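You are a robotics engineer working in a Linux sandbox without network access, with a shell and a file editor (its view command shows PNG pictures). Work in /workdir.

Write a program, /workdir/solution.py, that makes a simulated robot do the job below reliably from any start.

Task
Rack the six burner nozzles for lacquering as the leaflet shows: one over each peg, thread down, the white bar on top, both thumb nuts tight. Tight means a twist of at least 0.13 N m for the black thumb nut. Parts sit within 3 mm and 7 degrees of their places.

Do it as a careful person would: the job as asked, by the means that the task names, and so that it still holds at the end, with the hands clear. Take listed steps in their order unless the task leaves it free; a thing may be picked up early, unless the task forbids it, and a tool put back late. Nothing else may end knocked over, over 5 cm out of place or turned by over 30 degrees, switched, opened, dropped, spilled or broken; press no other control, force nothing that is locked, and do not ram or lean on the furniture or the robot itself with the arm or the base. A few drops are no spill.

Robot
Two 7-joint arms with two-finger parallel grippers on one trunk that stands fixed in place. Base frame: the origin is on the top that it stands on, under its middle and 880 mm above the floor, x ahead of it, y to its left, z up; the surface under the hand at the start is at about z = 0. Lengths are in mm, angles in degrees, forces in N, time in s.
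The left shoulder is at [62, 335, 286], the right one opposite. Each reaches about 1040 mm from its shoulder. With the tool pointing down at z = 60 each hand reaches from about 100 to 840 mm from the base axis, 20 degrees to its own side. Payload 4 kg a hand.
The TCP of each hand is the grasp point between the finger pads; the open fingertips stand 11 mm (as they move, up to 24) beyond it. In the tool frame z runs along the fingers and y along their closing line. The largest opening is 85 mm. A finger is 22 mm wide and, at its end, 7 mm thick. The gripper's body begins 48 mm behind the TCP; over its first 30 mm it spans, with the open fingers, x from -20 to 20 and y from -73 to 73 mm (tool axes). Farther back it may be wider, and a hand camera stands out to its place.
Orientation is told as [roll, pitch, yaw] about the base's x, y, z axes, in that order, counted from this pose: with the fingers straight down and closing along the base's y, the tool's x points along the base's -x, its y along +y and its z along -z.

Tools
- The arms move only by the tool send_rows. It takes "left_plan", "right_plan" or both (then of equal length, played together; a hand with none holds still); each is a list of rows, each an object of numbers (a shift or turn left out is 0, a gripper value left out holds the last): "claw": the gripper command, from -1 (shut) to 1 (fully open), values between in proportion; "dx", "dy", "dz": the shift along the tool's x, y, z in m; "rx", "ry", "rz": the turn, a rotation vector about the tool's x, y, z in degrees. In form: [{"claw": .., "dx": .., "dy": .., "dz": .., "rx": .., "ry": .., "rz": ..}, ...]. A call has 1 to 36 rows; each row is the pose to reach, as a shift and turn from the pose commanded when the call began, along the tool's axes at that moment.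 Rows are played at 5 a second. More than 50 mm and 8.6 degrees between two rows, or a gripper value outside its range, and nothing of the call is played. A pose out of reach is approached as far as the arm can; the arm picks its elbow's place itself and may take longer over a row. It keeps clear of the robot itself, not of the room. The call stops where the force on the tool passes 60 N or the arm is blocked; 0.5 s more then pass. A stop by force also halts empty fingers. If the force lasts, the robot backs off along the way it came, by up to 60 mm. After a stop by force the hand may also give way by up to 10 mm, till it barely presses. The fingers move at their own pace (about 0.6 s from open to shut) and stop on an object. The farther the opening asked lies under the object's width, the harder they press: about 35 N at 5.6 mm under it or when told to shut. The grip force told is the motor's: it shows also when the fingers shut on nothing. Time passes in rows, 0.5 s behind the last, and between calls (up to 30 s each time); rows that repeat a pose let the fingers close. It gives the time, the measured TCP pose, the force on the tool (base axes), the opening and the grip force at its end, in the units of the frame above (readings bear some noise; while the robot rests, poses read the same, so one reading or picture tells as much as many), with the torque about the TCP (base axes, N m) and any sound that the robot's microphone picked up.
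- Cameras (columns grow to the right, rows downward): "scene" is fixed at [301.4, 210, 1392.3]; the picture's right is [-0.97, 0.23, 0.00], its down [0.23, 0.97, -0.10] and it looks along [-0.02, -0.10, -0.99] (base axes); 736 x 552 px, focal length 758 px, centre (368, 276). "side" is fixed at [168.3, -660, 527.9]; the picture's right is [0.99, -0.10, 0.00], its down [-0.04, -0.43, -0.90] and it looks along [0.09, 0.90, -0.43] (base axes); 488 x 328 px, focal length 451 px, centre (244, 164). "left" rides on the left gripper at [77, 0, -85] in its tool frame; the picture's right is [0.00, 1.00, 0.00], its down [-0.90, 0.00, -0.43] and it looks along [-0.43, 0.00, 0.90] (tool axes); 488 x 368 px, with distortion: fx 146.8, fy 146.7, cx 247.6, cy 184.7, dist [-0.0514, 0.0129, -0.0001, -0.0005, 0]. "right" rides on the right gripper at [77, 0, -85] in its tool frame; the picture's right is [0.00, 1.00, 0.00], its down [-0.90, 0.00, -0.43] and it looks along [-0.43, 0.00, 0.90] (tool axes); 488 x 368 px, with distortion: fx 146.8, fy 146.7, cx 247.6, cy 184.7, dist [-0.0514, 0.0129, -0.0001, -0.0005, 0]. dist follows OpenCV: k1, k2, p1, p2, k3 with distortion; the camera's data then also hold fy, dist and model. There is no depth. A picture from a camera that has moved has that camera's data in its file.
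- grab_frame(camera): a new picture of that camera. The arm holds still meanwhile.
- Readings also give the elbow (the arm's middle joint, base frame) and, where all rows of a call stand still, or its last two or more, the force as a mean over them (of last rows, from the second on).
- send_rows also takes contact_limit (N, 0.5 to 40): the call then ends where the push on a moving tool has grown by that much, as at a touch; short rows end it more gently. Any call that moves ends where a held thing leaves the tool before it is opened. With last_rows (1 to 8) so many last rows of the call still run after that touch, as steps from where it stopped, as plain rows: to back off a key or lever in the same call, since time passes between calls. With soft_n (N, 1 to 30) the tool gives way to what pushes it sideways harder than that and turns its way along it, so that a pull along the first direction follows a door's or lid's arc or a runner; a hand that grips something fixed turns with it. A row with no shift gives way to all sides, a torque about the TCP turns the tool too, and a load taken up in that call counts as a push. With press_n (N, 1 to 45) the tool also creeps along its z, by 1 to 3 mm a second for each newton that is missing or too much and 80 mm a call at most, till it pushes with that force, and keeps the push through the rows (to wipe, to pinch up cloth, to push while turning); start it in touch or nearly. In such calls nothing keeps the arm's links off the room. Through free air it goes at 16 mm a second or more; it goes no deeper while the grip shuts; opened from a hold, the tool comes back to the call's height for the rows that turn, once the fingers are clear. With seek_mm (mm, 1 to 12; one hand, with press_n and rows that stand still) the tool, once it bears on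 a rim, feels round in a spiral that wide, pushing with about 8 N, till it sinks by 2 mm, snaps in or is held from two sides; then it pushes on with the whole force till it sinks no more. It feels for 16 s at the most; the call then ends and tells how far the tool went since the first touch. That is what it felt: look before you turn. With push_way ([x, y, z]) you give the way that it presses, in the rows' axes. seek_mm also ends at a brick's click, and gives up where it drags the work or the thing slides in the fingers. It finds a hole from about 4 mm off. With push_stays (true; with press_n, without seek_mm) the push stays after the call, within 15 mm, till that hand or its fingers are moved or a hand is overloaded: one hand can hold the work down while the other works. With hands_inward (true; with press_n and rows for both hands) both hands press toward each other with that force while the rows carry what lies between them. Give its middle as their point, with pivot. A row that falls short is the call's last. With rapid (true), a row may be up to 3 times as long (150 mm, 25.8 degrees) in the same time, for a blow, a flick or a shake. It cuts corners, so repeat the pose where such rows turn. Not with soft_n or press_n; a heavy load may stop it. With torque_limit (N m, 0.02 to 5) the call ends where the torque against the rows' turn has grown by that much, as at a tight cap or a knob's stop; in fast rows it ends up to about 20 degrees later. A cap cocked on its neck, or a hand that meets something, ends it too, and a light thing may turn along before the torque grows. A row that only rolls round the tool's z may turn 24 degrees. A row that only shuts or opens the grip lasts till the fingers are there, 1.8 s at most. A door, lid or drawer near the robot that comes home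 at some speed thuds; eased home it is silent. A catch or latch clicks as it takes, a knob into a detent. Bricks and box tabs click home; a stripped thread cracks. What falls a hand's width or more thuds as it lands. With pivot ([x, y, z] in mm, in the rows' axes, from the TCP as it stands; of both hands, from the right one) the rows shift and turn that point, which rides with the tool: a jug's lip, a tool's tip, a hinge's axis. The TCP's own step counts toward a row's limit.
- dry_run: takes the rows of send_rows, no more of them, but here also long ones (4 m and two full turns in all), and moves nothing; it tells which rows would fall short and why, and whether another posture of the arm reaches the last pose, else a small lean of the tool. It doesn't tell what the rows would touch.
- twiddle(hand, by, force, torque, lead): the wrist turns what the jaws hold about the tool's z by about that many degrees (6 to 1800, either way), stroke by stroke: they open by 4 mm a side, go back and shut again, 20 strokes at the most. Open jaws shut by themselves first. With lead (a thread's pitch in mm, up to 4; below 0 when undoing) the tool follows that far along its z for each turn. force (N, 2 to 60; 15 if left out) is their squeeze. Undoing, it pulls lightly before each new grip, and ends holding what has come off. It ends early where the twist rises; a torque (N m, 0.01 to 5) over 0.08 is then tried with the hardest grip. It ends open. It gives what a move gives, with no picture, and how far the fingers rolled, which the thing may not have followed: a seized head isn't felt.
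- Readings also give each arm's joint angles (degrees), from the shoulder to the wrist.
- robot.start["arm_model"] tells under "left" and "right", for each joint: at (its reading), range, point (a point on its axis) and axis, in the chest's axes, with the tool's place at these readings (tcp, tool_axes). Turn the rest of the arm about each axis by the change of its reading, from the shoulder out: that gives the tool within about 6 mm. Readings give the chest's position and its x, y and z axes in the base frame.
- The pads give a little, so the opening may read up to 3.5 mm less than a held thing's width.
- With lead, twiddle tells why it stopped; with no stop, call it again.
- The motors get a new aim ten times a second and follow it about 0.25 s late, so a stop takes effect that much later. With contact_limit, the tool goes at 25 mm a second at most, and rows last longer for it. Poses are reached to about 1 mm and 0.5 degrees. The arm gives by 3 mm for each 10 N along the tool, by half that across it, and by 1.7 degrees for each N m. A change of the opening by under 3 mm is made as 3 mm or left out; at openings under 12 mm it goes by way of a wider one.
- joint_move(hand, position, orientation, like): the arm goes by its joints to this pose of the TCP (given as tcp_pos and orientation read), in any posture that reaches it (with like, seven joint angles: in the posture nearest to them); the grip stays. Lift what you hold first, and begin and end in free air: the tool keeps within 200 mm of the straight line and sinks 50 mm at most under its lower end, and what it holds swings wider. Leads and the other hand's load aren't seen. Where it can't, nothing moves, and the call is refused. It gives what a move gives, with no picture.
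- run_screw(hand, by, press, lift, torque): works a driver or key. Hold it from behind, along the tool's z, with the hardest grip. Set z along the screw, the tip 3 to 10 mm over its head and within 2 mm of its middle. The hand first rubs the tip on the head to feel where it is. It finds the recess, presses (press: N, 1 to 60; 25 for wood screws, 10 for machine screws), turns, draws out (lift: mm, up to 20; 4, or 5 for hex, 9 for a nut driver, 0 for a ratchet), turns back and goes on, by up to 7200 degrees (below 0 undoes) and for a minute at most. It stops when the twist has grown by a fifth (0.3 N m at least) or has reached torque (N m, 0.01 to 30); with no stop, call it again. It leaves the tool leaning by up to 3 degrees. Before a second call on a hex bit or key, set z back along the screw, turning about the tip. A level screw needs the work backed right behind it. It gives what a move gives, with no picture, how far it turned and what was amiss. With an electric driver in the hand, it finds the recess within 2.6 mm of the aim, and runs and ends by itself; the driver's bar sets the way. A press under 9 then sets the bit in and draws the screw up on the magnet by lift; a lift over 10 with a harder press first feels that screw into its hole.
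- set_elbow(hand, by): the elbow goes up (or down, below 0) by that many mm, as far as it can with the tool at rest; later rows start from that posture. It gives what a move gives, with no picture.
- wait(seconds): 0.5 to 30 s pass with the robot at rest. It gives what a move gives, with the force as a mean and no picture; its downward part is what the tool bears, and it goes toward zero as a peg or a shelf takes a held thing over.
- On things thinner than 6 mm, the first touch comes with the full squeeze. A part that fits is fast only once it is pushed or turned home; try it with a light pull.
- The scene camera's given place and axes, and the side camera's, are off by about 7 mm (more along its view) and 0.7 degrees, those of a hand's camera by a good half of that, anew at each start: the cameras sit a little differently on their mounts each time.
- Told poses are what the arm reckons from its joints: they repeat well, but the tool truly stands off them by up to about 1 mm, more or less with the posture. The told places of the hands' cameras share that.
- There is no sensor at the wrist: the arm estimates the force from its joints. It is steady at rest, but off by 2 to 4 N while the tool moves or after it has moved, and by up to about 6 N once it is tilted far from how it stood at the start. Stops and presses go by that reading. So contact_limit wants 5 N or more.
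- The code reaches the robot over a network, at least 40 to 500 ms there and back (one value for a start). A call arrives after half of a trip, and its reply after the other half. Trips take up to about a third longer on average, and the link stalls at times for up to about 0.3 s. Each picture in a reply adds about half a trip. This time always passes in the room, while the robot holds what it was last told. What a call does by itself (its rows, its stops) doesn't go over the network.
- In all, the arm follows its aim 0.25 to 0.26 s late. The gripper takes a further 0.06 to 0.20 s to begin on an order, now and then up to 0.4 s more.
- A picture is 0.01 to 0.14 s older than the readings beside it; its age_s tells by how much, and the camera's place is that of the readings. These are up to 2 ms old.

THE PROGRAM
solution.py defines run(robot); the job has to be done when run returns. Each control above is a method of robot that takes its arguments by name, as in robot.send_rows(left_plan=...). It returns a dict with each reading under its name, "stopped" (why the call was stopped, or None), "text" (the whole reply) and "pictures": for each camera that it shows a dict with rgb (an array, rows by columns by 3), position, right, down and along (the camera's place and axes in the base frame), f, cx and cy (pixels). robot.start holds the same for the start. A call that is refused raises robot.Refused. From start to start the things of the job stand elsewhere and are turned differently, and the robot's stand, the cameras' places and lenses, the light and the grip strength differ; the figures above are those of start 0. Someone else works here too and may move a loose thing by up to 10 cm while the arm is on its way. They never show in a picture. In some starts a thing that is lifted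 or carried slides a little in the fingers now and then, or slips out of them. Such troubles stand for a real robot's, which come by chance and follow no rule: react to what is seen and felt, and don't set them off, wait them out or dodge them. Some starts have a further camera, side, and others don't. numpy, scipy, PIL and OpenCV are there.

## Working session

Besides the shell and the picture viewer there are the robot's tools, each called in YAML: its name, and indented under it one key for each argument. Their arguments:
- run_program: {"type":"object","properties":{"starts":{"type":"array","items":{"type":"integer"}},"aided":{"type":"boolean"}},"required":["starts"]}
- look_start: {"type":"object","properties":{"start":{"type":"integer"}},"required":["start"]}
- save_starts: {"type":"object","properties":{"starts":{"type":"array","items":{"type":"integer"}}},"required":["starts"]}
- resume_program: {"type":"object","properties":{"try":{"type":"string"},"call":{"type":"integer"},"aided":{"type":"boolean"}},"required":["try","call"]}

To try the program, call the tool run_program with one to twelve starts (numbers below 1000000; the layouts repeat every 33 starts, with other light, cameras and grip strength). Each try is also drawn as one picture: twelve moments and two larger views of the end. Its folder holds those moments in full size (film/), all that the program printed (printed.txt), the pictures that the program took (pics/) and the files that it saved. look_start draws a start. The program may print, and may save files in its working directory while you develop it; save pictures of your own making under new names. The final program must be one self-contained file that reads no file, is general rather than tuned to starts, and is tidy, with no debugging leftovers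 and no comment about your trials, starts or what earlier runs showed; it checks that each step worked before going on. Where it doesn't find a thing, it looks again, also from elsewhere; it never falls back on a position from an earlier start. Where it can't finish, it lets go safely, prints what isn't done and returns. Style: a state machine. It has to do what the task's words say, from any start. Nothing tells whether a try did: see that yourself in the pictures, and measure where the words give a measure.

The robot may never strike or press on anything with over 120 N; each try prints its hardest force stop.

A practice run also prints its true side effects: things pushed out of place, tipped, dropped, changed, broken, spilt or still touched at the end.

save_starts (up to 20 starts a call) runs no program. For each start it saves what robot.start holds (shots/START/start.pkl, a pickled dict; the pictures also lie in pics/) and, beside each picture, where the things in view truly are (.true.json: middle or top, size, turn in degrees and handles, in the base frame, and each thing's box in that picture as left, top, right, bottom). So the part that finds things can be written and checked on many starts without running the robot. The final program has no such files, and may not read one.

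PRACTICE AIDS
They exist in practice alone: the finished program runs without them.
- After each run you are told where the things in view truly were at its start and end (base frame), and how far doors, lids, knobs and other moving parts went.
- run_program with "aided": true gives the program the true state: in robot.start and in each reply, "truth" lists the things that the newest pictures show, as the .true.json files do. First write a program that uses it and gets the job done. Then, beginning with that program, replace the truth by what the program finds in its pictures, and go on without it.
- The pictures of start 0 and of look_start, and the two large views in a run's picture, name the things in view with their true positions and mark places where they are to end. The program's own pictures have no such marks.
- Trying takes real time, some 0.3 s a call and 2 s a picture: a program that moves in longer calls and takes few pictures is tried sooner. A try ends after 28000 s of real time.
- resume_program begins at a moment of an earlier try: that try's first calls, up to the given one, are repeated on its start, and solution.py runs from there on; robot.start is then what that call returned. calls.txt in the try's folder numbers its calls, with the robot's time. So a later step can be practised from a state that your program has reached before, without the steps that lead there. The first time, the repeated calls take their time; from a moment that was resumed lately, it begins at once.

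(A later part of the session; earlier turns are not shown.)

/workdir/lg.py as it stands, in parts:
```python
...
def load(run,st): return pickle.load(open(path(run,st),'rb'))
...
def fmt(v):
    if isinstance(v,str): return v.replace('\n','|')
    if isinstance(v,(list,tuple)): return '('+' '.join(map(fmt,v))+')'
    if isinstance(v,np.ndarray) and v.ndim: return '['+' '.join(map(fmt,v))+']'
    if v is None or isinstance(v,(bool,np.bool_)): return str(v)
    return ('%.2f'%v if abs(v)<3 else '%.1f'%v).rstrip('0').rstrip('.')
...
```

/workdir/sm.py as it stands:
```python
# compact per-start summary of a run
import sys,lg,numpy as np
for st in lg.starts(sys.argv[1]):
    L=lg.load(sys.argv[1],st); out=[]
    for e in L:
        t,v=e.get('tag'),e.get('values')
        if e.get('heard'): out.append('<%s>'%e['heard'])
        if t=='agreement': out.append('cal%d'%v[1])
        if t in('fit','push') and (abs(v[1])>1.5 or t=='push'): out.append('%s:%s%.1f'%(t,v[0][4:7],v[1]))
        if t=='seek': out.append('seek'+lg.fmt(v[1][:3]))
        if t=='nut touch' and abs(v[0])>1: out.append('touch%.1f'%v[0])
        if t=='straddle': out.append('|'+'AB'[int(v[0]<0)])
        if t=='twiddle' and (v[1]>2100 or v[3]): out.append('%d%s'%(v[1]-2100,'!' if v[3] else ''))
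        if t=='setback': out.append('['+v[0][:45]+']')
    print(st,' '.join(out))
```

run_program:
  starts: [9,17,18,0,1,2,3,4,5,6]
  aided: true

```text
start 9: the program ran to its end; ended at 1596 s after 559 calls; force stops 0; side effects: none; picture: runs/027_start9/film.png
truly, at the start (base frame, mm): steel lacquering rack middle [194.0, 261.0, 33.0], turned -84.0 degrees; burner nozzle middle [428.0, 107.0, 17.0], turned 174.0 degrees; burner nozzle middle [426.0, 226.0, 17.0], turned -117.0 degrees; burner nozzle middle [303.0, 242.0, 17.0], turned 81.0 degrees; burner nozzle middle [144.0, 177.0, 17.0], turned -97.0 degrees; burner nozzle middle [451.0, 149.0, 17.0], turned -42.0 degrees; burner nozzle middle [467.0, 42.0, 17.0], turned -13.0 degrees; white keeper bar middle [336.0, 315.0, 23.0], turned 7.0 degrees; black thumb nut middle [285.0, 362.0, 17.0], turned 97.0 degrees; black thumb nut middle [375.0, 373.0, 17.0], turned 97.0 degrees; cleaner lid middle [332.0, 551.0, 223.0], turned -83.0 degrees; ultrasonic cleaner middle [332.0, 551.0, 105.0], turned -83.0 degrees; ultrasonic cleaner plug middle [623.0, 625.0, 170.0], turned -83.0 degrees; lid middle [288.0, 752.0, 164.0], turned -83.0 degrees; ultrasonic cleaner cord middle [538.0, 618.0, 30.0]; cleaner timer middle [243.0, 468.0, 61.0], turned to 0.0 degrees (shut 0.0, open 270.0)
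truly, at the end (base frame, mm): steel lacquering rack middle [195.0, 257.0, 33.0], turned -85.0 degrees; burner nozzle middle [191.0, 290.0, 28.0], turned 173.0 degrees; burner nozzle middle [196.0, 246.0, 28.0], turned -118.0 degrees; burner nozzle middle [198.0, 224.0, 28.0], turned 79.0 degrees; burner nozzle middle [199.0, 202.0, 28.0], turned -98.0 degrees; burner nozzle middle [193.0, 268.0, 28.0], turned 17.0 degrees; burner nozzle middle [190.0, 312.0, 28.0], turned -89.0 degrees; white keeper bar middle [194.0, 257.0, 48.0], turned -85.0 degrees; black thumb nut middle [202.0, 180.0, 60.0], turned 47.0 degrees; black thumb nut middle [188.0, 335.0, 60.0], turned -27.0 degrees; threaded pipe nipple middle [219.0, 130.0, 6.0], turned -66.0 degrees; threaded pipe nipple middle [229.0, 117.0, 6.0], turned -74.0 degrees; threaded pipe nipple middle [180.0, 108.0, 6.0], turned -70.0 degrees; threaded pipe nipple middle [234.0, 106.0, 6.0], turned -74.0 degrees; threaded pipe nipple middle [186.0, 97.0, 6.0], turned -70.0 degrees; threaded pipe nipple middle [238.0, 93.0, 6.0], turned -74.0 degrees
truly, parts that move: cleaner timer turns from 0 (shut) to 270 (open) degrees: 0 at the start, 0 to 0 on the way, 0 at the end
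Done.

start 17: the program ran to its end; ended at 636 s after 1218 calls; force stops 0; side effects: none; picture: runs/027_start17/film.png
truly, at the start (base frame, mm): steel lacquering rack middle [177.0, 341.0, 33.0], turned -81.0 degrees; burner nozzle middle [331.0, 319.0, 17.0], turned 101.0 degrees; burner nozzle middle [296.0, 297.0, 17.0], turned 156.0 degrees; burner nozzle middle [266.0, 250.0, 17.0], turned -60.0 degrees; burner nozzle middle [421.0, 269.0, 17.0], turned -67.0 degrees; burner nozzle middle [258.0, 298.0, 17.0], turned -149.0 degrees; burner nozzle middle [288.0, 213.0, 17.0], turned 148.0 degrees; white keeper bar middle [340.0, 387.0, 23.0], turned 9.0 degrees; black thumb nut middle [287.0, 433.0, 17.0], turned 99.0 degrees; black thumb nut middle [376.0, 447.0, 17.0], turned 99.0 degrees; cleaner lid middle [308.0, 623.0, 223.0], turned -79.0 degrees; domed cap middle [376.0, 23.0, 25.0], turned -79.0 degrees; domed cap middle [370.0, 59.0, 25.0], turned -79.0 degrees; domed cap middle [374.0, -14.0, 24.0], turned -79.0 degrees; domed cap middle [364.0, 89.0, 26.0], turned -79.0 degrees; short domed cap middle [347.0, -30.0, 20.0], turned -79.0 degrees
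truly, at the end (base frame, mm): steel lacquering rack middle [190.0, 295.0, 33.0], turned -85.0 degrees; burner nozzle middle [189.0, 306.0, 28.0], turned 100.0 degrees; burner nozzle middle [191.0, 284.0, 28.0], turned 155.0 degrees; burner nozzle middle [193.0, 263.0, 28.0], turned -61.0 degrees; burner nozzle middle [185.0, 350.0, 28.0], turned -67.0 degrees; burner nozzle middle [194.0, 240.0, 28.0], turned 177.0 degrees; burner nozzle middle [187.0, 328.0, 28.0], turned 147.0 degrees; white keeper bar middle [190.0, 295.0, 49.0], turned 95.0 degrees; black thumb nut middle [197.0, 217.0, 61.0], turned 152.0 degrees; black thumb nut middle [183.0, 372.0, 66.0], turned 93.0 degrees; threaded pipe nipple middle [227.0, 194.0, 6.0], turned -62.0 degrees; threaded pipe nipple middle [190.0, 170.0, 6.0], turned -66.0 degrees; threaded pipe nipple middle [238.0, 183.0, 6.0], turned -69.0 degrees; threaded pipe nipple middle [197.0, 159.0, 6.0], turned -66.0 degrees; threaded pipe nipple middle [244.0, 171.0, 6.0], turned -70.0 degrees; threaded pipe nipple middle [205.0, 149.0, 6.0], turned -66.0 degrees
truly, parts that move: clamp lever turns from 0 (shut) to 90 (open) degrees: 0 at the start, 0 to 0 on the way, 0 at the end; cleaner timer turns from 0 (shut) to 270 (open) degrees: 0 at the start, 0 to 0 on the way, 0 at the end
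pick_nut: a pose was out of reach
run_nut_down: there is no room to turn a nut
run_nut_down: there is no room to turn a nut
run_nut_down: there is no room to turn a nut
run_nut_down: there is no room to turn a nut
run_nut_down: there is no room to turn a nut
run_nut_down: there is no room to turn a nut
run_nut_down: there is no room to turn a nut
run_nut_down: there is no room to turn a nut
run_nut_down: there is no room to turn a nut
run_nut_down: there is no room to turn a nut
run_nut_down: there is no room to turn a nut
run_nut_down: there is no room to turn a nut
Not done: 2 nut(s) not tight

start 18: the program ran to its end; ended at 212 s after 237 calls; force stops 0; side effects: none; picture: runs/027_start18/film.png
truly, at the start (base frame, mm): steel lacquering rack middle [178.0, 289.0, 33.0], turned -76.0 degrees; burner nozzle middle [284.0, 186.0, 17.0], turned -83.0 degrees; burner nozzle middle [293.0, 165.0, 17.0], turned -84.0 degrees; burner nozzle middle [279.0, 262.0, 17.0], turned 32.0 degrees; burner nozzle middle [295.0, 130.0, 17.0], turned -170.0 degrees; burner nozzle middle [331.0, 271.0, 17.0], turned 114.0 degrees; burner nozzle middle [415.0, 185.0, 17.0], turned 149.0 degrees; white keeper bar middle [334.0, 346.0, 23.0], turned 6.0 degrees; black thumb nut middle [284.0, 394.0, 17.0], turned 96.0 degrees; black thumb nut middle [373.0, 403.0, 17.0], turned 96.0 degrees; cleaner lid middle [333.0, 582.0, 223.0], turned -84.0 degrees; ultrasonic cleaner middle [333.0, 582.0, 105.0], turned -84.0 degrees; domed cap middle [342.0, 44.0, 26.0], turned -84.0 degrees; air chamber middle [380.0, 71.0, 21.0], turned -117.0 degrees; domed cap middle [345.0, 14.0, 25.0], turned -84.0 degrees; air chamber middle [377.0, 114.0, 21.0],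 turned -29.0 degrees
truly, at the end (base frame, mm): steel lacquering rack middle [188.0, 290.0, 33.0], turned -86.0 degrees; burner nozzle middle [190.0, 257.0, 28.0], turned -93.0 degrees; burner nozzle middle [188.0, 301.0, 28.0], turned -114.0 degrees; burner nozzle middle [192.0, 235.0, 28.0], turned 23.0 degrees; burner nozzle middle [186.0, 323.0, 28.0], turned -170.0 degrees; burner nozzle middle [189.0, 279.0, 28.0], turned 104.0 degrees; burner nozzle middle [185.0, 344.0, 28.0], turned 149.0 degrees; white keeper bar middle [333.0, 343.0, 23.0], turned 6.0 degrees; black thumb nut middle [284.0, 394.0, 17.0], turned 96.0 degrees; black thumb nut middle [373.0, 403.0, 17.0], turned 96.0 degrees; nozzle rack parts board middle [332.0, 370.0, 10.0], turned 6.0 degrees; air chamber middle [356.0, 229.0, 21.0], turned -76.0 degrees; domed cap middle [325.0, 205.0, 15.0], turned -165.0 degrees; air chamber middle [361.0, 191.0, 21.0], turned -156.0 degrees; cleaner timer middle [243.0, 500.0, 61.0], turned to 0.0 degrees (shut 0.0, open 270.0); air chamber middle [335.0, 165.0, 15.0], turned -165.0 degrees
truly, parts that move: cleaner timer turns from 0 (shut) to 270 (open) degrees: 0 at the start, 0 to 0 on the way, 0 at the end
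pick_bar: a pose was out of reach
regroup: the part's place is out of reach
regroup: the part's place is out of reach
regroup: the part's place is out of reach
regroup: the part's place is out of reach
regroup: the part's place is out of reach
regroup: the part's place is out of reach
regroup: the part's place is out of reach
regroup: the part's place is out of reach
regroup: the part's place is out of reach
regroup: the part's place is out of reach
regroup: the part's place is out of reach
regroup: the part's place is out of reach
regroup: the part's place is out of reach
Not done: the bar is not on, 2 nut(s) not on, 2 nut(s) not tight

start 0: the program ran to its end; ended at 966 s after 364 calls; force stops 0; side effects: none; picture: runs/027_start0/film.png
truly, at the start (base frame, mm): steel lacquering rack middle [190.0, 147.0, 33.0], turned -85.0 degrees; burner nozzle middle [362.0, 137.0, 17.0], turned -60.0 degrees; burner nozzle middle [265.0, 98.0, 17.0], turned 28.0 degrees; burner nozzle middle [432.0, 119.0, 17.0], turned 54.0 degrees; burner nozzle middle [188.0, 29.0, 17.0], turned -164.0 degrees; burner nozzle middle [463.0, 72.0, 17.0], turned 91.0 degrees; burner nozzle middle [467.0, -59.0, 17.0], turned 122.0 degrees; white keeper bar middle [344.0, 200.0, 23.0], turned 12.0 degrees; black thumb nut middle [289.0, 242.0, 17.0], turned 102.0 degrees; black thumb nut middle [377.0, 262.0, 17.0], turned 102.0 degrees; cleaner lid middle [344.0, 444.0, 223.0], turned -81.0 degrees; ultrasonic cleaner middle [344.0, 444.0, 105.0], turned -81.0 degrees; ultrasonic cleaner plug middle [632.0, 531.0, 170.0], turned -81.0 degrees; air chamber middle [414.0, -20.0, 21.0], turned -26.0 degrees; air chamber middle [405.0, 16.0, 21.0], turned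 11.0 degrees; domed cap middle [383.0, -92.0, 26.0], turned -81.0 degrees
truly, at the end (base frame, mm): steel lacquering rack middle [190.0, 145.0, 33.0], turned -85.0 degrees; burner nozzle middle [191.0, 135.0, 28.0], turned -60.0 degrees; burner nozzle middle [195.0, 91.0, 28.0], turned 28.0 degrees; burner nozzle middle [189.0, 156.0, 28.0], turned 54.0 degrees; burner nozzle middle [193.0, 112.0, 28.0], turned -164.0 degrees; burner nozzle middle [188.0, 178.0, 28.0], turned 151.0 degrees; burner nozzle middle [186.0, 200.0, 28.0], turned 122.0 degrees; white keeper bar middle [190.0, 145.0, 48.0], turned -85.0 degrees; black thumb nut middle [184.0, 223.0, 60.0], turned -20.0 degrees; black thumb nut middle [197.0, 67.0, 60.0], turned 34.0 degrees; threaded pipe nipple middle [249.0, 18.0, 6.0], turned -63.0 degrees; threaded pipe nipple middle [211.0, -5.0, 6.0], turned -67.0 degrees; threaded pipe nipple middle [218.0, -16.0, 6.0], turned -68.0 degrees; threaded pipe nipple middle [260.0, 7.0, 6.0], turned -71.0 degrees; threaded pipe nipple middle [225.0, -26.0, 6.0], turned -68.0 degrees; threaded pipe nipple middle [266.0, -5.0, 6.0], turned -72.0 degrees
truly, parts that move: cleaner timer turns from 0 (shut) to 270 (open) degrees: 0 at the start, 0 to 0 on the way, 0 at the end
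Done.

start 1: the program ran to its end; ended at 872 s after 364 calls; force stops 0; side effects: none; picture: runs/027_start1/film.png
truly, at the start (base frame, mm): steel lacquering rack middle [225.0, 141.0, 33.0], turned -77.0 degrees; burner nozzle middle [468.0, 48.0, 17.0], turned 103.0 degrees; burner nozzle middle [376.0, 104.0, 17.0], turned -87.0 degrees; burner nozzle middle [330.0, 16.0, 17.0], turned -78.0 degrees; burner nozzle middle [456.0, 85.0, 17.0], turned 130.0 degrees; burner nozzle middle [310.0, 82.0, 17.0], turned -143.0 degrees; burner nozzle middle [222.0, 8.0, 17.0], turned -157.0 degrees; white keeper bar middle [387.0, 173.0, 23.0], turned 17.0 degrees; black thumb nut middle [329.0, 211.0, 17.0], turned 107.0 degrees; black thumb nut middle [415.0, 237.0, 17.0], turned 107.0 degrees; cleaner lid middle [361.0, 418.0, 223.0], turned -80.0 degrees; ultrasonic cleaner plug middle [647.0, 511.0, 170.0], turned -80.0 degrees; air chamber middle [420.0, 31.0, 21.0], turned -152.0 degrees; ultrasonic cleaner middle [361.0, 418.0, 105.0], turned -80.0 degrees; air chamber middle [433.0, -9.0, 21.0], turned 12.0 degrees; air chamber middle [413.0, 68.0, 21.0], turned -72.0 degrees
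truly, at the end (base frame, mm): steel lacquering rack middle [225.0, 140.0, 33.0], turned -77.0 degrees; burner nozzle middle [213.0, 194.0, 28.0], turned 103.0 degrees; burner nozzle middle [227.0, 129.0, 28.0], turned -87.0 degrees; burner nozzle middle [223.0, 151.0, 28.0], turned -78.0 degrees; burner nozzle middle [218.0, 172.0, 28.0], turned 115.0 degrees; burner nozzle middle [237.0, 87.0, 28.0], turned -144.0 degrees; burner nozzle middle [233.0, 108.0, 28.0], turned -157.0 degrees; white keeper bar middle [224.0, 140.0, 48.0], turned -77.0 degrees; black thumb nut middle [208.0, 216.0, 60.0], turned -10.0 degrees; black thumb nut middle [242.0, 64.0, 60.0], turned 45.0 degrees; threaded pipe nipple middle [277.0, -10.0, 6.0], turned -62.0 degrees; threaded pipe nipple middle [288.0, -22.0, 6.0], turned -70.0 degrees; threaded pipe nipple middle [239.0, -34.0, 6.0], turned -66.0 degrees; threaded pipe nipple middle [294.0, -33.0, 6.0], turned -70.0 degrees; threaded pipe nipple middle [246.0, -45.0, 6.0], turned -66.0 degrees; threaded pipe nipple middle [254.0, -55.0, 6.0], turned -66.0 degrees
truly, parts that move: cleaner timer turns from 0 (shut) to 270 (open) degrees: 0 at the start, 0 to 0 on the way, 0 at the end
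Done.

start 2: the program ran to its end; ended at 905 s after 363 calls; force stops 0; side effects: none; picture: runs/027_start2/film.png
truly, at the start (base frame, mm): steel lacquering rack middle [231.0, 144.0, 33.0], turned -92.0 degrees; burner nozzle middle [438.0, 41.0, 17.0], turned -37.0 degrees; burner nozzle middle [168.0, 28.0, 17.0], turned -177.0 degrees; burner nozzle middle [171.0, 103.0, 17.0], turned -65.0 degrees; burner nozzle middle [300.0, 83.0, 17.0], turned 157.0 degrees; burner nozzle middle [446.0, -17.0, 17.0], turned -83.0 degrees; burner nozzle middle [319.0, -60.0, 17.0], turned -93.0 degrees; white keeper bar middle [376.0, 156.0, 23.0], turned -8.0 degrees; black thumb nut middle [339.0, 214.0, 17.0], turned 82.0 degrees; black thumb nut middle [428.0, 202.0, 17.0], turned 82.0 degrees; cleaner lid middle [415.0, 403.0, 223.0], turned -92.0 degrees; lid middle [402.0, 608.0, 164.0], turned -92.0 degrees; air chamber middle [390.0, 12.0, 21.0], turned -164.0 degrees; air chamber middle [394.0, -30.0, 21.0], turned 0.0 degrees; ultrasonic cleaner middle [415.0, 403.0, 105.0], turned -92.0 degrees; air chamber middle [391.0, 50.0, 21.0], turned -84.0 degrees
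truly, at the end (base frame, mm): steel lacquering rack middle [231.0, 140.0, 33.0], turned -92.0 degrees; burner nozzle middle [233.0, 173.0, 28.0], turned -38.0 degrees; burner nozzle middle [230.0, 129.0, 28.0], turned -177.0 degrees; burner nozzle middle [229.0, 85.0, 28.0], turned -65.0 degrees; burner nozzle middle [229.0, 107.0, 28.0], turned 156.0 degrees; burner nozzle middle [233.0, 194.0, 28.0], turned -84.0 degrees; burner nozzle middle [231.0, 151.0, 28.0], turned -93.0 degrees; white keeper bar middle [231.0, 140.0, 48.0], turned -92.0 degrees; black thumb nut middle [228.0, 62.0, 60.0], turned 33.0 degrees; black thumb nut middle [235.0, 218.0, 60.0], turned -32.0 degrees; threaded pipe nipple middle [241.0, 3.0, 6.0], turned -75.0 degrees; threaded pipe nipple middle [249.0, -11.0, 6.0], turned -82.0 degrees; threaded pipe nipple middle [199.0, -13.0, 6.0], turned -79.0 degrees; threaded pipe nipple middle [252.0, -23.0, 6.0], turned -83.0 degrees; threaded pipe nipple middle [204.0, -25.0, 6.0], turned -79.0 degrees; threaded pipe nipple middle [209.0, -37.0, 6.0], turned -79.0 degrees
truly, parts that move: cleaner timer turns from 0 (shut) to 270 (open) degrees: 0 at the start, 0 to 0 on the way, 0 at the end
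Done.

start 3: the program ran to its end; ended at 981 s after 365 calls; force stops 0; side effects: none; picture: runs/027_start3/film.png
truly, at the start (base frame, mm): steel lacquering rack middle [235.0, 73.0, 33.0], turned -87.0 degrees; burner nozzle middle [359.0, 22.0, 17.0], turned 90.0 degrees; burner nozzle middle [502.0, -92.0, 17.0], turned -165.0 degrees; burner nozzle middle [175.0, 63.0, 17.0], turned 62.0 degrees; burner nozzle middle [319.0, -75.0, 17.0], turned 177.0 degrees; burner nozzle middle [400.0, 43.0, 17.0], turned -23.0 degrees; burner nozzle middle [301.0, 18.0, 17.0], turned -146.0 degrees; white keeper bar middle [381.0, 102.0, 23.0], turned 4.0 degrees; black thumb nut middle [332.0, 152.0, 17.0], turned 94.0 degrees; black thumb nut middle [422.0, 159.0, 17.0], turned 94.0 degrees; cleaner lid middle [398.0, 345.0, 223.0], turned -87.0 degrees; ultrasonic cleaner middle [398.0, 345.0, 105.0], turned -87.0 degrees; cleaner timer middle [304.0, 269.0, 61.0], turned to 0.0 degrees (shut 0.0, open 270.0); air chamber middle [414.0, -124.0, 21.0], turned -32.0 degrees; air chamber middle [410.0, -88.0, 21.0], turned 5.0 degrees; air chamber middle [415.0, -168.0, 21.0], turned -120.0 degrees
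truly, at the end (base frame, mm): steel lacquering rack middle [236.0, 69.0, 33.0], turned -88.0 degrees; burner nozzle middle [236.0, 58.0, 28.0], turned 90.0 degrees; burner nozzle middle [234.0, 123.0, 28.0], turned 115.0 degrees; burner nozzle middle [238.0, 13.0, 28.0], turned 62.0 degrees; burner nozzle middle [234.0, 101.0, 28.0], turned 176.0 degrees; burner nozzle middle [235.0, 80.0, 28.0], turned -24.0 degrees; burner nozzle middle [237.0, 36.0, 28.0], turned -147.0 degrees; white keeper bar middle [235.0, 68.0, 48.0], turned -88.0 degrees; black thumb nut middle [233.0, 147.0, 60.0], turned -20.0 degrees; black thumb nut middle [239.0, -9.0, 60.0], turned 32.0 degrees; threaded pipe nipple middle [256.0, -67.0, 6.0], turned -70.0 degrees; threaded pipe nipple middle [265.0, -80.0, 6.0], turned -78.0 degrees; threaded pipe nipple middle [215.0, -86.0, 6.0], turned -74.0 degrees; threaded pipe nipple middle [269.0, -92.0, 6.0], turned -78.0 degrees; threaded pipe nipple middle [220.0, -97.0, 6.0], turned -74.0 degrees; threaded pipe nipple middle [227.0, -109.0, 6.0], turned -74.0 degrees
truly, parts that move: cleaner timer turns from 0 (shut) to 270 (open) degrees: 0 at the start, 0 to 0 on the way, 0 at the end
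Done.

start 4: the program ran to its end; ended at 915 s after 442 calls; force stops 0; side effects: none; picture: runs/027_start4/film.png
truly, at the start (base frame, mm): steel lacquering rack middle [246.0, 36.0, 33.0], turned -89.0 degrees; burner nozzle middle [373.0, -18.0, 17.0], turned 22.0 degrees; burner nozzle middle [457.0, -38.0, 17.0], turned 152.0 degrees; burner nozzle middle [450.0, -72.0, 17.0], turned -87.0 degrees; burner nozzle middle [324.0, -129.0, 17.0], turned -96.0 degrees; burner nozzle middle [330.0, -168.0, 17.0], turned -100.0 degrees; burner nozzle middle [444.0, -120.0, 17.0], turned -105.0 degrees; white keeper bar middle [406.0, 37.0, 23.0], turned -10.0 degrees; black thumb nut middle [370.0, 97.0, 17.0], turned 80.0 degrees; black thumb nut middle [459.0, 81.0, 17.0], turned 80.0 degrees; cleaner lid middle [476.0, 279.0, 223.0], turned -100.0 degrees; 17 mm spanner middle [672.0, -164.0, 408.0], turned 157.0 degrees; 19 mm spanner middle [634.0, -390.0, 399.0], turned 158.0 degrees; nozzle rack leaflet middle [599.0, -125.0, 115.0], turned -102.0 degrees; ultrasonic cleaner middle [476.0, 279.0, 105.0], turned -100.0 degrees; air chamber middle [385.0, -226.0, 21.0], turned -133.0 degrees
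truly, at the end (base frame, mm): steel lacquering rack middle [245.0, 34.0, 33.0], turned -89.0 degrees; burner nozzle middle [246.0, -21.0, 28.0], turned 22.0 degrees; burner nozzle middle [244.0, 45.0, 28.0], turned 152.0 degrees; burner nozzle middle [244.0, 66.0, 28.0], turned -87.0 degrees; burner nozzle middle [245.0, 0.0, 28.0], turned -157.0 degrees; burner nozzle middle [245.0, 23.0, 28.0], turned -99.0 degrees; burner nozzle middle [244.0, 89.0, 28.0], turned -105.0 degrees; white keeper bar middle [244.0, 33.0, 48.0], turned -89.0 degrees; black thumb nut middle [246.0, -44.0, 60.0], turned 76.0 degrees; black thumb nut middle [243.0, 112.0, 60.0], turned -27.0 degrees; threaded pipe nipple middle [251.0, -94.0, 6.0], turned -82.0 degrees; threaded pipe nipple middle [257.0, -109.0, 6.0], turned -90.0 degrees; threaded pipe nipple middle [207.0, -104.0, 6.0], turned -86.0 degrees; threaded pipe nipple middle [259.0, -122.0, 6.0], turned -90.0 degrees; threaded pipe nipple middle [210.0, -116.0, 6.0], turned -86.0 degrees; threaded pipe nipple middle [258.0, -135.0, 6.0], turned -90.0 degrees
truly, parts that move: cleaner timer turns from 0 (shut) to 270 (open) degrees: 0 at the start, 0 to 0 on the way, 0 at the end
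place_nut: a pose was out of reach
place_nut: a pose was out of reach
Done.

start 5: the program ran to its end; ended at 916 s after 366 calls; force stops 0; side effects: none; picture: runs/027_start5/film.png
truly, at the start (base frame, mm): steel lacquering rack middle [219.0, 168.0, 33.0], turned -88.0 degrees; burner nozzle middle [159.0, 139.0, 17.0], turned -123.0 degrees; burner nozzle middle [159.0, 86.0, 17.0], turned -147.0 degrees; burner nozzle middle [401.0, 133.0, 17.0], turned -93.0 degrees; burner nozzle middle [295.0, 57.0, 17.0], turned 14.0 degrees; burner nozzle middle [302.0, 107.0, 17.0], turned 31.0 degrees; burner nozzle middle [158.0, 177.0, 17.0], turned -104.0 degrees; white keeper bar middle [370.0, 202.0, 23.0], turned 2.0 degrees; black thumb nut middle [324.0, 254.0, 17.0], turned 92.0 degrees; black thumb nut middle [414.0, 256.0, 17.0], turned 92.0 degrees; lid middle [361.0, 642.0, 164.0], turned -88.0 degrees; cleaner lid middle [386.0, 437.0, 223.0], turned -88.0 degrees; air chamber middle [392.0, 4.0, 21.0], turned 4.0 degrees; air chamber middle [386.0, 46.0, 21.0], turned -160.0 degrees; air chamber middle [395.0, -32.0, 21.0], turned -33.0 degrees; air chamber middle [384.0, 84.0, 21.0], turned -80.0 degrees
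truly, at the end (base frame, mm): steel lacquering rack middle [219.0, 164.0, 33.0], turned -89.0 degrees; burner nozzle middle [219.0, 130.0, 28.0], turned -124.0 degrees; burner nozzle middle [219.0, 153.0, 28.0], turned -149.0 degrees; burner nozzle middle [217.0, 218.0, 28.0], turned -93.0 degrees; burner nozzle middle [218.0, 197.0, 28.0], turned 13.0 degrees; burner nozzle middle [218.0, 174.0, 28.0], turned 30.0 degrees; burner nozzle middle [219.0, 109.0, 28.0], turned -106.0 degrees; white keeper bar middle [218.0, 163.0, 48.0], turned -89.0 degrees; black thumb nut middle [220.0, 86.0, 60.0], turned 43.0 degrees; black thumb nut middle [217.0, 242.0, 60.0], turned -22.0 degrees; threaded pipe nipple middle [237.0, 27.0, 6.0], turned -71.0 degrees; threaded pipe nipple middle [246.0, 14.0, 6.0], turned -79.0 degrees; threaded pipe nipple middle [197.0, 9.0, 6.0], turned -75.0 degrees; threaded pipe nipple middle [251.0, 2.0, 6.0], turned -79.0 degrees; threaded pipe nipple middle [202.0, -2.0, 6.0], turned -75.0 degrees; threaded pipe nipple middle [208.0, -14.0, 6.0], turned -75.0 degrees
truly, parts that move: cleaner timer turns from 0 (shut) to 270 (open) degrees: 0 at the start, 0 to 0 on the way, 0 at the end
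Done.

start 6: the program ran to its end; ended at 1051 s after 373 calls; force stops 0; side effects: none; picture: runs/027_start6/film.png
truly, at the start (base frame, mm): steel lacquering rack middle [206.0, 79.0, 33.0], turned -90.0 degrees; burner nozzle middle [110.0, 59.0, 17.0], turned 12.0 degrees; burner nozzle middle [277.0, 45.0, 17.0], turned -35.0 degrees; burner nozzle middle [430.0, -164.0, 17.0], turned 17.0 degrees; burner nozzle middle [447.0, -80.0, 17.0], turned -179.0 degrees; burner nozzle middle [338.0, 37.0, 17.0], turned 74.0 degrees; burner nozzle middle [284.0, -40.0, 17.0], turned 0.0 degrees; white keeper bar middle [362.0, 102.0, 23.0], turned -1.0 degrees; black thumb nut middle [318.0, 156.0, 17.0], turned 89.0 degrees; black thumb nut middle [408.0, 155.0, 17.0], turned 89.0 degrees; cleaner lid middle [388.0, 337.0, 223.0], turned -91.0 degrees; 17 mm spanner middle [649.0, -71.0, 408.0], turned 166.0 degrees; ultrasonic cleaner middle [388.0, 337.0, 105.0], turned -91.0 degrees; nozzle rack leaflet middle [564.0, -70.0, 115.0], turned -89.0 degrees; ultrasonic cleaner plug middle [686.0, 374.0, 170.0], turned -91.0 degrees; 19 mm spanner middle [647.0, -299.0, 399.0], turned 167.0 degrees
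truly, at the end (base frame, mm): steel lacquering rack middle [205.0, 77.0, 33.0], turned -90.0 degrees; burner nozzle middle [205.0, 44.0, 28.0], turned 11.0 degrees; burner nozzle middle [205.0, 22.0, 28.0], turned -35.0 degrees; burner nozzle middle [205.0, 131.0, 28.0], turned 17.0 degrees; burner nozzle middle [205.0, 110.0, 28.0], turned -105.0 degrees; burner nozzle middle [205.0, 65.0, 28.0], turned 73.0 degrees; burner nozzle middle [205.0, 88.0, 28.0], turned 0.0 degrees; white keeper bar middle [204.0, 76.0, 48.0], turned -90.0 degrees; black thumb nut middle [205.0, 155.0, 60.0], turned -30.0 degrees; black thumb nut middle [205.0, -1.0, 60.0], turned 73.0 degrees; threaded pipe nipple middle [223.0, -67.0, 6.0], turned -73.0 degrees; threaded pipe nipple middle [231.0, -80.0, 6.0], turned -81.0 degrees; threaded pipe nipple middle [181.0, -83.0, 6.0], turned -77.0 degrees; threaded pipe nipple middle [235.0, -93.0, 6.0], turned -81.0 degrees; threaded pipe nipple middle [186.0, -95.0, 6.0], turned -78.0 degrees; threaded pipe nipple middle [192.0, -107.0, 6.0], turned -77.0 degrees
truly, parts that move: cleaner timer turns from 0 (shut) to 270 (open) degrees: 0 at the start, 0 to 0 on the way, 0 at the end
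Done.
```

```bash
cd /workdir; python sm.py 27 | cut -c1-330; python - <<'E'
import lg
for st in (4,17,18):
    L=lg.load(27,st)
    for i,e in enumerate(L):
        if e.get('tag')=='shift': print(st,i,lg.fmt(e['values']))
        if e.get('tag')=='setback' and 'pose' in e['values'][0]:
            for k in range(i-4,i):
                q=L[k]
                if q['call']=='send_rows': print(st,k,len(q['kw']['right_plan']),q['right_tcp_pos'],q['right_orientation'],q['right_joint angles'],q['text'][:260].split('clock')[0].replace('\n','|'))
                elif q['call']=='dry_run': print(st,k,'dry',len(q['kw']['right_plan']),q['text'][:100])
E
ls runs/027_start17 runs/027_start17/film
```

```text
0 cal42 |A |B |B 111! 113! 115! |A 120 121! 122! 123! |B 116! 118! 119! |A 124! 125! 126!
1 cal46 |A |B |B 107! 127 129! |A 120 122! 124! 125! |B 129! 130! 132! |A 126! 128! 130!
2 cal38 fit:bar1.9 |A |B |B 111! 131 132! |A 120 121! 122! 124! |B 133! 134! 135! |A 126! 127! 128!
3 cal29 fit:noz6.5 |A |B |B 120 147! 167 187 |A 120 121! 141 161 |B 189! 209 229 |A 163! 183 203
4 cal21 touch2.7 [a pose was out of reach] touch5.6 [a pose was out of reach] |A |B |B 111! 131 151 |A 65! 85 105 |B 151! 171 191 |A 107! 127 147
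5 cal24 |A |B |B 120 171! 191 211 |A 120 122! 142 162 |B 213! 233 253 |A 164! 184 204
6 cal18 |A |B |B 120 122! 123! 125! |A 48! 68 70! |B 125! 126! 127! |A 71! 72! 73!
9 cal37 |A |B |B 120 157! 159! 179 |A 120 122! 142 162 |B 181! 182! 202 |A 175! 195 215 |B 204! 224 226! |A 227! 247 267 |B 228! 230! 250 |A 283! 303 323 |B 263! 283 303 |A 336! 356 376 |B 305! 325 345 |A 417! 437 457 |B 347! 367 387 |A 459! 479 499
17 cal24 |A [a pose was out of reach] fit:nut4.5 push:nut-0.5 [there is no room to turn a nut] [there is no room to turn a nut] [there is no room to turn a nut] [there is no room to turn a nut] [there is no room to turn a nut] [there is no room to turn a nut] [there is no room to turn a nut] [there is no room to turn a nut] [the
18 cal26 [a pose was out of reach] [the part's place is out of reach] [the part's place is out of reach] [the part's place is out of reach] [the part's place is out of reach] [the part's place is out of reach] [the part's place is out of reach] [the part's place is out of reach] [the part's place is out of reach] [the part's pla
4 262 7 [248.9, -35.3, 106.4] [-0.3, 35.7, -88.7] [-18.7, 63.6, -85.6, 144.7, -73.9, -38.2, 130.6] 
4 303 7 [248.2, -36.2, 108.5] [-0.4, 35.8, -89.1] [-18.9, 62.9, -85.7, 145.0, -73.9, -37.6, 129.9] 
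17 102 ([176.5 340.9 -81.2] [16 -48 -4] 52 50.8 4.1)
17 401 dry 3 every row is in reach
17 402 5 [378.4, 437.3, 104.3] [0.0, 36.0, -79.8] [49.9, 70.2, -33.0, 40.6, 8.5, 45.2, 41.0] 
17 403 1 [379.8, 440.0, 70.4] [0.4, 36.5, -79.7] [49.6, 72.8, -33.1, 41.8, 8.7, 41.2, 42.3] 
18 138 ([178.2 289 -75.5] [12 0 -12] 17 17 4.5)
18 246 1 [334.7, 345.5, 42.0] [0.0, 0.0, 6.3] [68.4, 80.2, 7.6, 10.6, -7.5, 89.3, 119.3] 
18 249 3 [333.5, 343.4, 98.5] [0.2, -0.4, 6.2] [68.1, 79.5, 14.0, 1.8, -13.7, 98.5, 118.5] 
runs/027_start17:
calls.txt
film
film.png
log.pkl
pics
printed.txt
solution.py

runs/027_start17/film:
00_0s.png
01_21s.png
02_45s.png
03_89s.png
04_115s.png
05_147s.png
06_185s.png
07_232s.png
08_295s.png
09_426s.png
10_527s.png
11_636s.png
```

```bash
cd /workdir && python - <<'E'
import lg,re,numpy as np
L=lg.load(27,17)
print(L[403]['text'][:600]); print(lg.load(27,4)[262]['text'][-300:]); print(lg.load(27,18)[249]['text'][-300:])
i=[i for i,e in enumerate(L) if e.get('tag')=='setback' and 'room' in e['values'][0]][0]
j=i-1
while L[j]['call']=='dry_run': j-=1
for k in range(j-3,j+1): print(k,L[k]['call'],L[k].get('right_tcp_pos'),L[k].get('right_orientation'),L[k].get('right_joint angles'),L[k].get('left_joint angles'),L[k].get('left_elbow'))
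for k in range(j+1,i,5): print(k,len(L[k]['kw']['right_plan']),L[k]['text'][28:260])
print(i, [ (i,lg.fmt(e['values'])) for i,e in enumerate(L) if e.get('tag')=='straddle'])
print([ (i,lg.fmt(e['values'])) for i,e in enumerate(lg.load(27,9)) if e.get('tag')=='straddle'][:4])
E
```

```text
clock: 470.2
left_tcp_pos: [149.8, 719.3, 400.1]
left_orientation: [0.1, 0.1, 39.9]
left_force: [0.5, -0.1, 0.9]
left_moment: [0.06, 0.03, 0.1]
left_gripper_width: 85.2
left_grasp_force: 0.0
left_joint angles: [-37.0, 15.1, 55.2, 77.5, -12.2, 93.7, -129.4]
left_elbow: [146.9, 405.0, 690.9]
right_tcp_pos: [379.8, 440.0, 70.4]
right_orientation: [0.4, 36.5, -79.7]
right_force: [-1.8, -0.2, 4.1]
right_moment: [-0.28, -0.46, -0.13]
right_gripper_width: 32.8
right_grasp_force: 0.1
right_joint angles: [49.6, 72.8, -33.1, 41.8, 8.7, 41.2, 42.3]
right_elbow: [323.7, -29.0, 413.9]
right joints allow a 
t of reach, approached as far as the arm can: row 5 (row 5: joint 4 at its end (1 is at the shoulder); short by 8.0 mm and 0.0 degrees)
right joints allow a turn about the tool's z of: [310.0, -170.0]
chest position: [-0.1, -0.1, 285.9]
chest axes: [[1.0, 0.0, 0.0], [0.0, 1.0, 0.0], [0.0, 0.0, 1.0]]
out of reach, approached as far as the arm can: row 3 (row 3: joint 4 at its end (1 is at the shoulder); short by 12.0 mm and 0.0 degrees)
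right joints allow a turn about the tool's z of: [290.0, -50.0]
chest position: [0.0, 0.0, 285.8]
chest axes: [[1.0, 0.0, 0.0], [0.0, 1.0, 0.0], [0.0, 0.0, 1.0]]
446 dry_run None None None None None
447 send_rows [196.9, 218.8, 126.1] [0.1, 0.3, -85.1] [70.8, 44.2, -9.4, 75.5, 7.5, 60.6, 13.6] [-37.0, 15.1, 55.2, 77.5, -12.2, 93.7, -129.4] [147.0, 404.9, 691.0]
448 grab_frame None None None None None
449 note None None None None None
450 8  row 2, 3, 4, 5, 6 (row 2: the arm would meet the other arm; short by 48.0 mm and 20.0 degrees; another posture of the arm reaches the last pose)
455 8  row 2, 3, 4, 5, 6, 7, 8 (row 2: the arm would meet the other arm; short by 53.0 mm and 29.0 degrees; another posture of the arm reaches the last pose)
460 9  row 2, 3, 4, 5, 6, 7, 8, 9 (row 2: the arm would meet the other arm; short by 29.0 mm and 20.0 degrees; another posture of the arm reaches the last pose)
465 9  row 4, 9 (row 4: the arm would meet the other arm; short by 14.0 mm and 8.0 degrees; no clear posture reaches the last pose from here; it does with the tool turned by [14.0, 4.0, 0.0] degrees about the base axes)
470 7  row 2 (row 2: the arm would meet the other arm; short by 13.0 mm and 2.0 degrees; another posture of the arm reaches the last pose)
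475 8  row 3 (row 3: the arm would meet the other arm; short by 13.0 mm and 6.0 degrees; another posture of the arm reaches the last pose)
480 7  row 2 (row 2: the arm would meet the other arm; short by 12.0 mm and 1.0 degrees; another posture of the arm reaches the last pose)
485 7  row 2, 3, 4, 5, 6 (row 2: the arm would meet the other arm; short by 48.0 mm and 20.0 degrees; another posture of the arm reaches the last pose)
490 7  row 2, 3, 4, 5, 6, 7 (row 2: the arm would meet the other arm; short by 53.0 mm and 29.0 degrees; another posture of the arm reaches the last pose)
495 8  row 2, 3, 4, 5, 6, 7, 8 (row 2: the arm would meet the other arm; short by 29.0 mm and 20.0 degrees; another posture of the arm reaches the last pose)
500 8  row 4 (row 4: the arm would meet the other arm; short by 14.0 mm and 8.0 degrees; another posture of the arm reaches the last pose)
505 6  row 2 (row 2: the arm would meet the other arm; short by 13.0 mm and 2.0 degrees; another posture of the arm reaches the last pose)
510 7  row 3 (row 3: the arm would meet the other arm; short by 13.0 mm and 6.0 degrees; another posture of the arm reaches the last pose)
515 6  row 2 (row 2: the arm would meet the other arm; short by 12.0 mm and 1.0 degrees; another posture of the arm reaches the last pose)
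520 [(337, '(78 [196.8 217.1 88.5 -20 0 0] 120)')]
[(284, '(78 [202.3 183.4 88.5 -20 0 0] 120)'), (385, '(-78 [185.7 338.3 88.5 -180 0 -0] 120)'), (455, '(-78 [186.3 337.7 82.7 -180 0 -0] 120)'), (478, '(78 [202.5 181.7 82.7 -20 0 0] 120)')]
```

View /workdir/runs/027_start17/film.png

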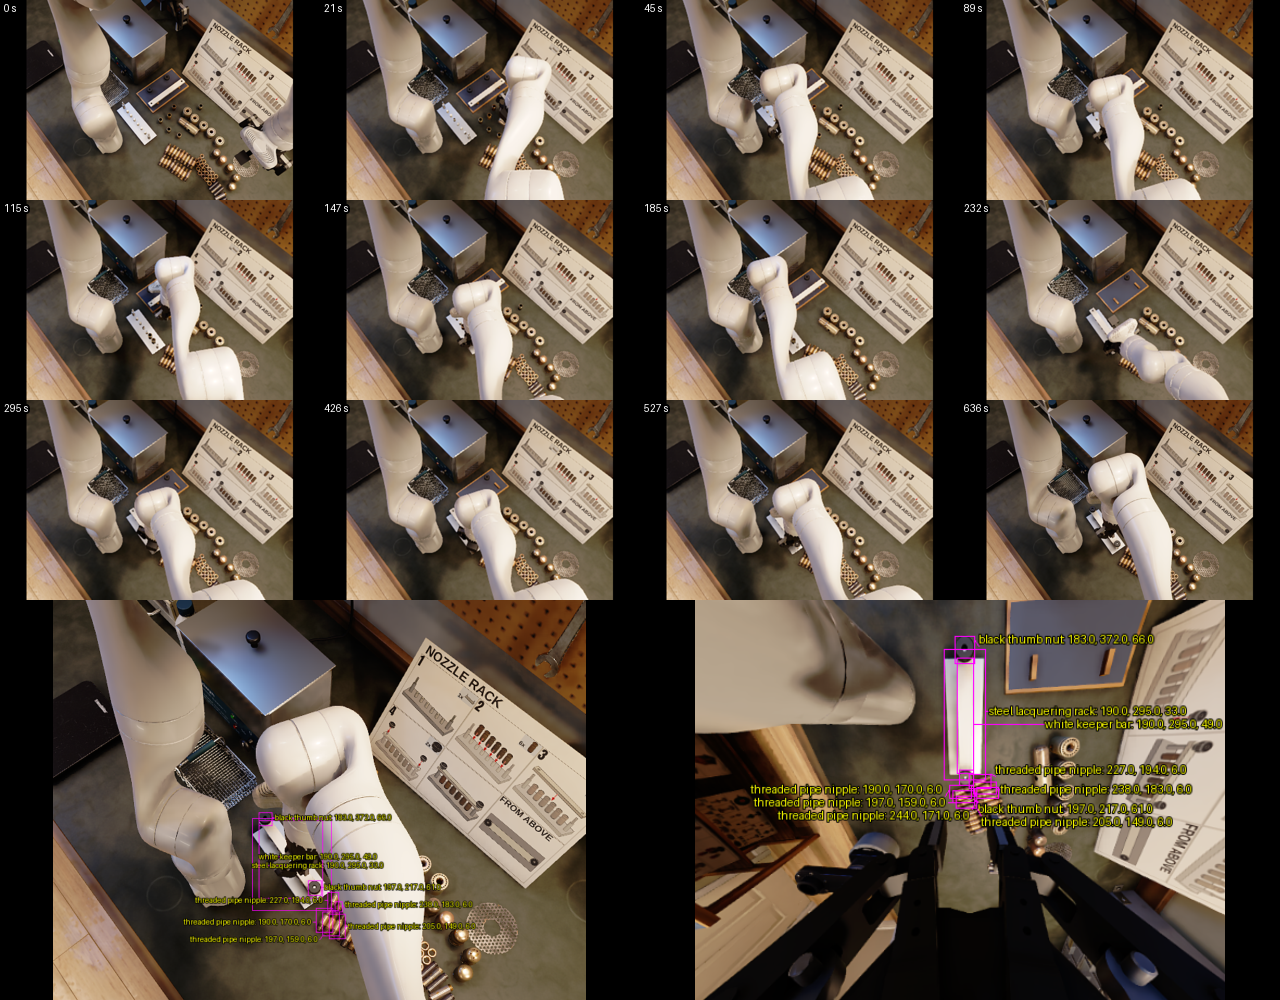

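```bash
cd /workdir && python - <<'E'
import lg,re,numpy as np
L=lg.load(27,17)
for k in list(range(402,408))+list(range(416,426)):
    q=L[k]
    if q['call']=='send_rows': print(k,q['clock'],len(q['kw']['right_plan']),np.round([q['kw']['right_plan'][-1][c]*1000 for c in('dx','dy','dz')],1),q['right_tcp_pos'],q['right_orientation'],q['right_force'],q['right_moment'],q['right_elbow'])
for st in (2,5,3,9):
    L=lg.load(27,st); r0=None; o=[]
    for e in L:
        if e['call']=='grab_frame':
            r=[t for t in e['truth'] if t['name'].startswith('steel')]
            if r:
                c=np.r_[r[0]['centre'][:2],r[0]['yaw']]
                if r0 is None: r0=c; last=c
                if (c!=last).any(): o.append(lg.fmt(c-r0)); last=c
        if e.get('tag') in('fit','straddle'): o.append(str(e['values'][0])[:7].replace('the ',''))
    print(st,*o)
E
```

```text
402 469.4 5 [89.4 90.3 -0.4] [378.4, 437.3, 104.3] [0.0, 36.0, -79.8] [-1.7, -0.2, -0.2] [0.01, -0.48, -0.06] [319.1, -31.8, 432.1]
403 470.2 1 [-23.1   0.   32.1] [379.8, 440.0, 70.4] [0.4, 36.5, -79.7] [-1.8, -0.2, 4.1] [-0.28, -0.46, -0.13] [323.7, -29.0, 413.9]
405 471.0 1 [0. 0. 0.] [378.1, 438.2, 65.7] [0.1, 36.1, -79.8] [-1.2, 0.8, 0.0] [-0.16, -0.43, 0.1] [324.0, -27.9, 411.9]
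406 472.4 4 [ 34.9   0.1 -47.9] [377.8, 438.1, 123.9] [0.0, 36.0, -79.7] [-1.8, 1.4, 0.8] [-0.1, -0.39, -0.12] [315.1, -33.2, 440.0]
416 479.2 5 [90.4 90.2 -0.4] [379.4, 438.3, 104.2] [-0.1, 36.0, -79.9] [-1.5, 0.1, 0.2] [0.01, -0.35, 0.01] [316.1, -30.2, 431.9]
417 480.2 1 [-23.1  -0.4  32.1] [378.3, 438.3, 64.1] [-0.2, 36.0, -80.2] [-2.8, 0.7, -0.5] [0.05, -0.54, -0.05] [321.0, -26.0, 414.1]
420 481.2 1 [3.  0.1 2.2] [378.0, 442.8, 65.2] [-0.1, 36.0, -80.2] [-1.0, -0.3, -0.1] [0.05, -0.48, 0.01] [319.1, -22.1, 410.1]
421 482.6 4 [-10.9  -0.   15. ] [377.7, 442.8, 46.5] [-0.1, 36.0, -80.2] [-1.3, -0.1, 1.7] [0.03, -0.37, 0.09] [321.3, -20.1, 399.0]
422 483.9 1 [0. 0. 0.] [377.7, 442.8, 46.6] [-0.1, 36.0, -80.2] [-1.3, 0.1, 2.2] [0.0, -0.39, 0.1] [320.9, -20.1, 400.1]
424 484.9 1 [0. 0. 0.] [377.7, 442.7, 46.5] [-0.1, 36.0, -80.2] [-1.4, -0.1, 1.9] [0.0, -0.38, 0.08] [320.9, -20.1, 400.1]
425 485.7 1 [ 6.3  0.  -8.7] [377.9, 442.4, 57.0] [-0.1, 36.0, -80.2] [-2.1, -0.5, 0.2] [0.11, -0.35, -0.18] [320.0, -21.9, 405.9]
2 noz noz noz noz noz noz bar nut [0 -1 0] 78.0 [0 -2 0] nut -78.0 [0 -3 0] -78.0 78.0 -78.0 [0 -4 0] 78.0
5 noz noz noz noz noz noz bar nut [0 -1 0] 78.0 [0 -2 -1] nut -78.0 [0 -3 -1] -78.0 78.0 [0 -4 -1] -78.0 78.0
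3 noz noz noz noz noz noz bar nut [0 -1 0] 78.0 [0 -2 0] nut -78.0 [1 -3 -1] -78.0 78.0 [1 -4 -1] -78.0 78.0
9 noz noz noz noz noz noz bar nut 78.0 nut -78.0 [1 -1 0] -78.0 78.0 -78.0 [1 -2 0] 78.0 -78.0 78.0 -78.0 78.0 [1 -3 0] -78.0 78.0 [1 -3 -1] -78.0 78.0 -78.0 78.0 [1 -4 -1]
```

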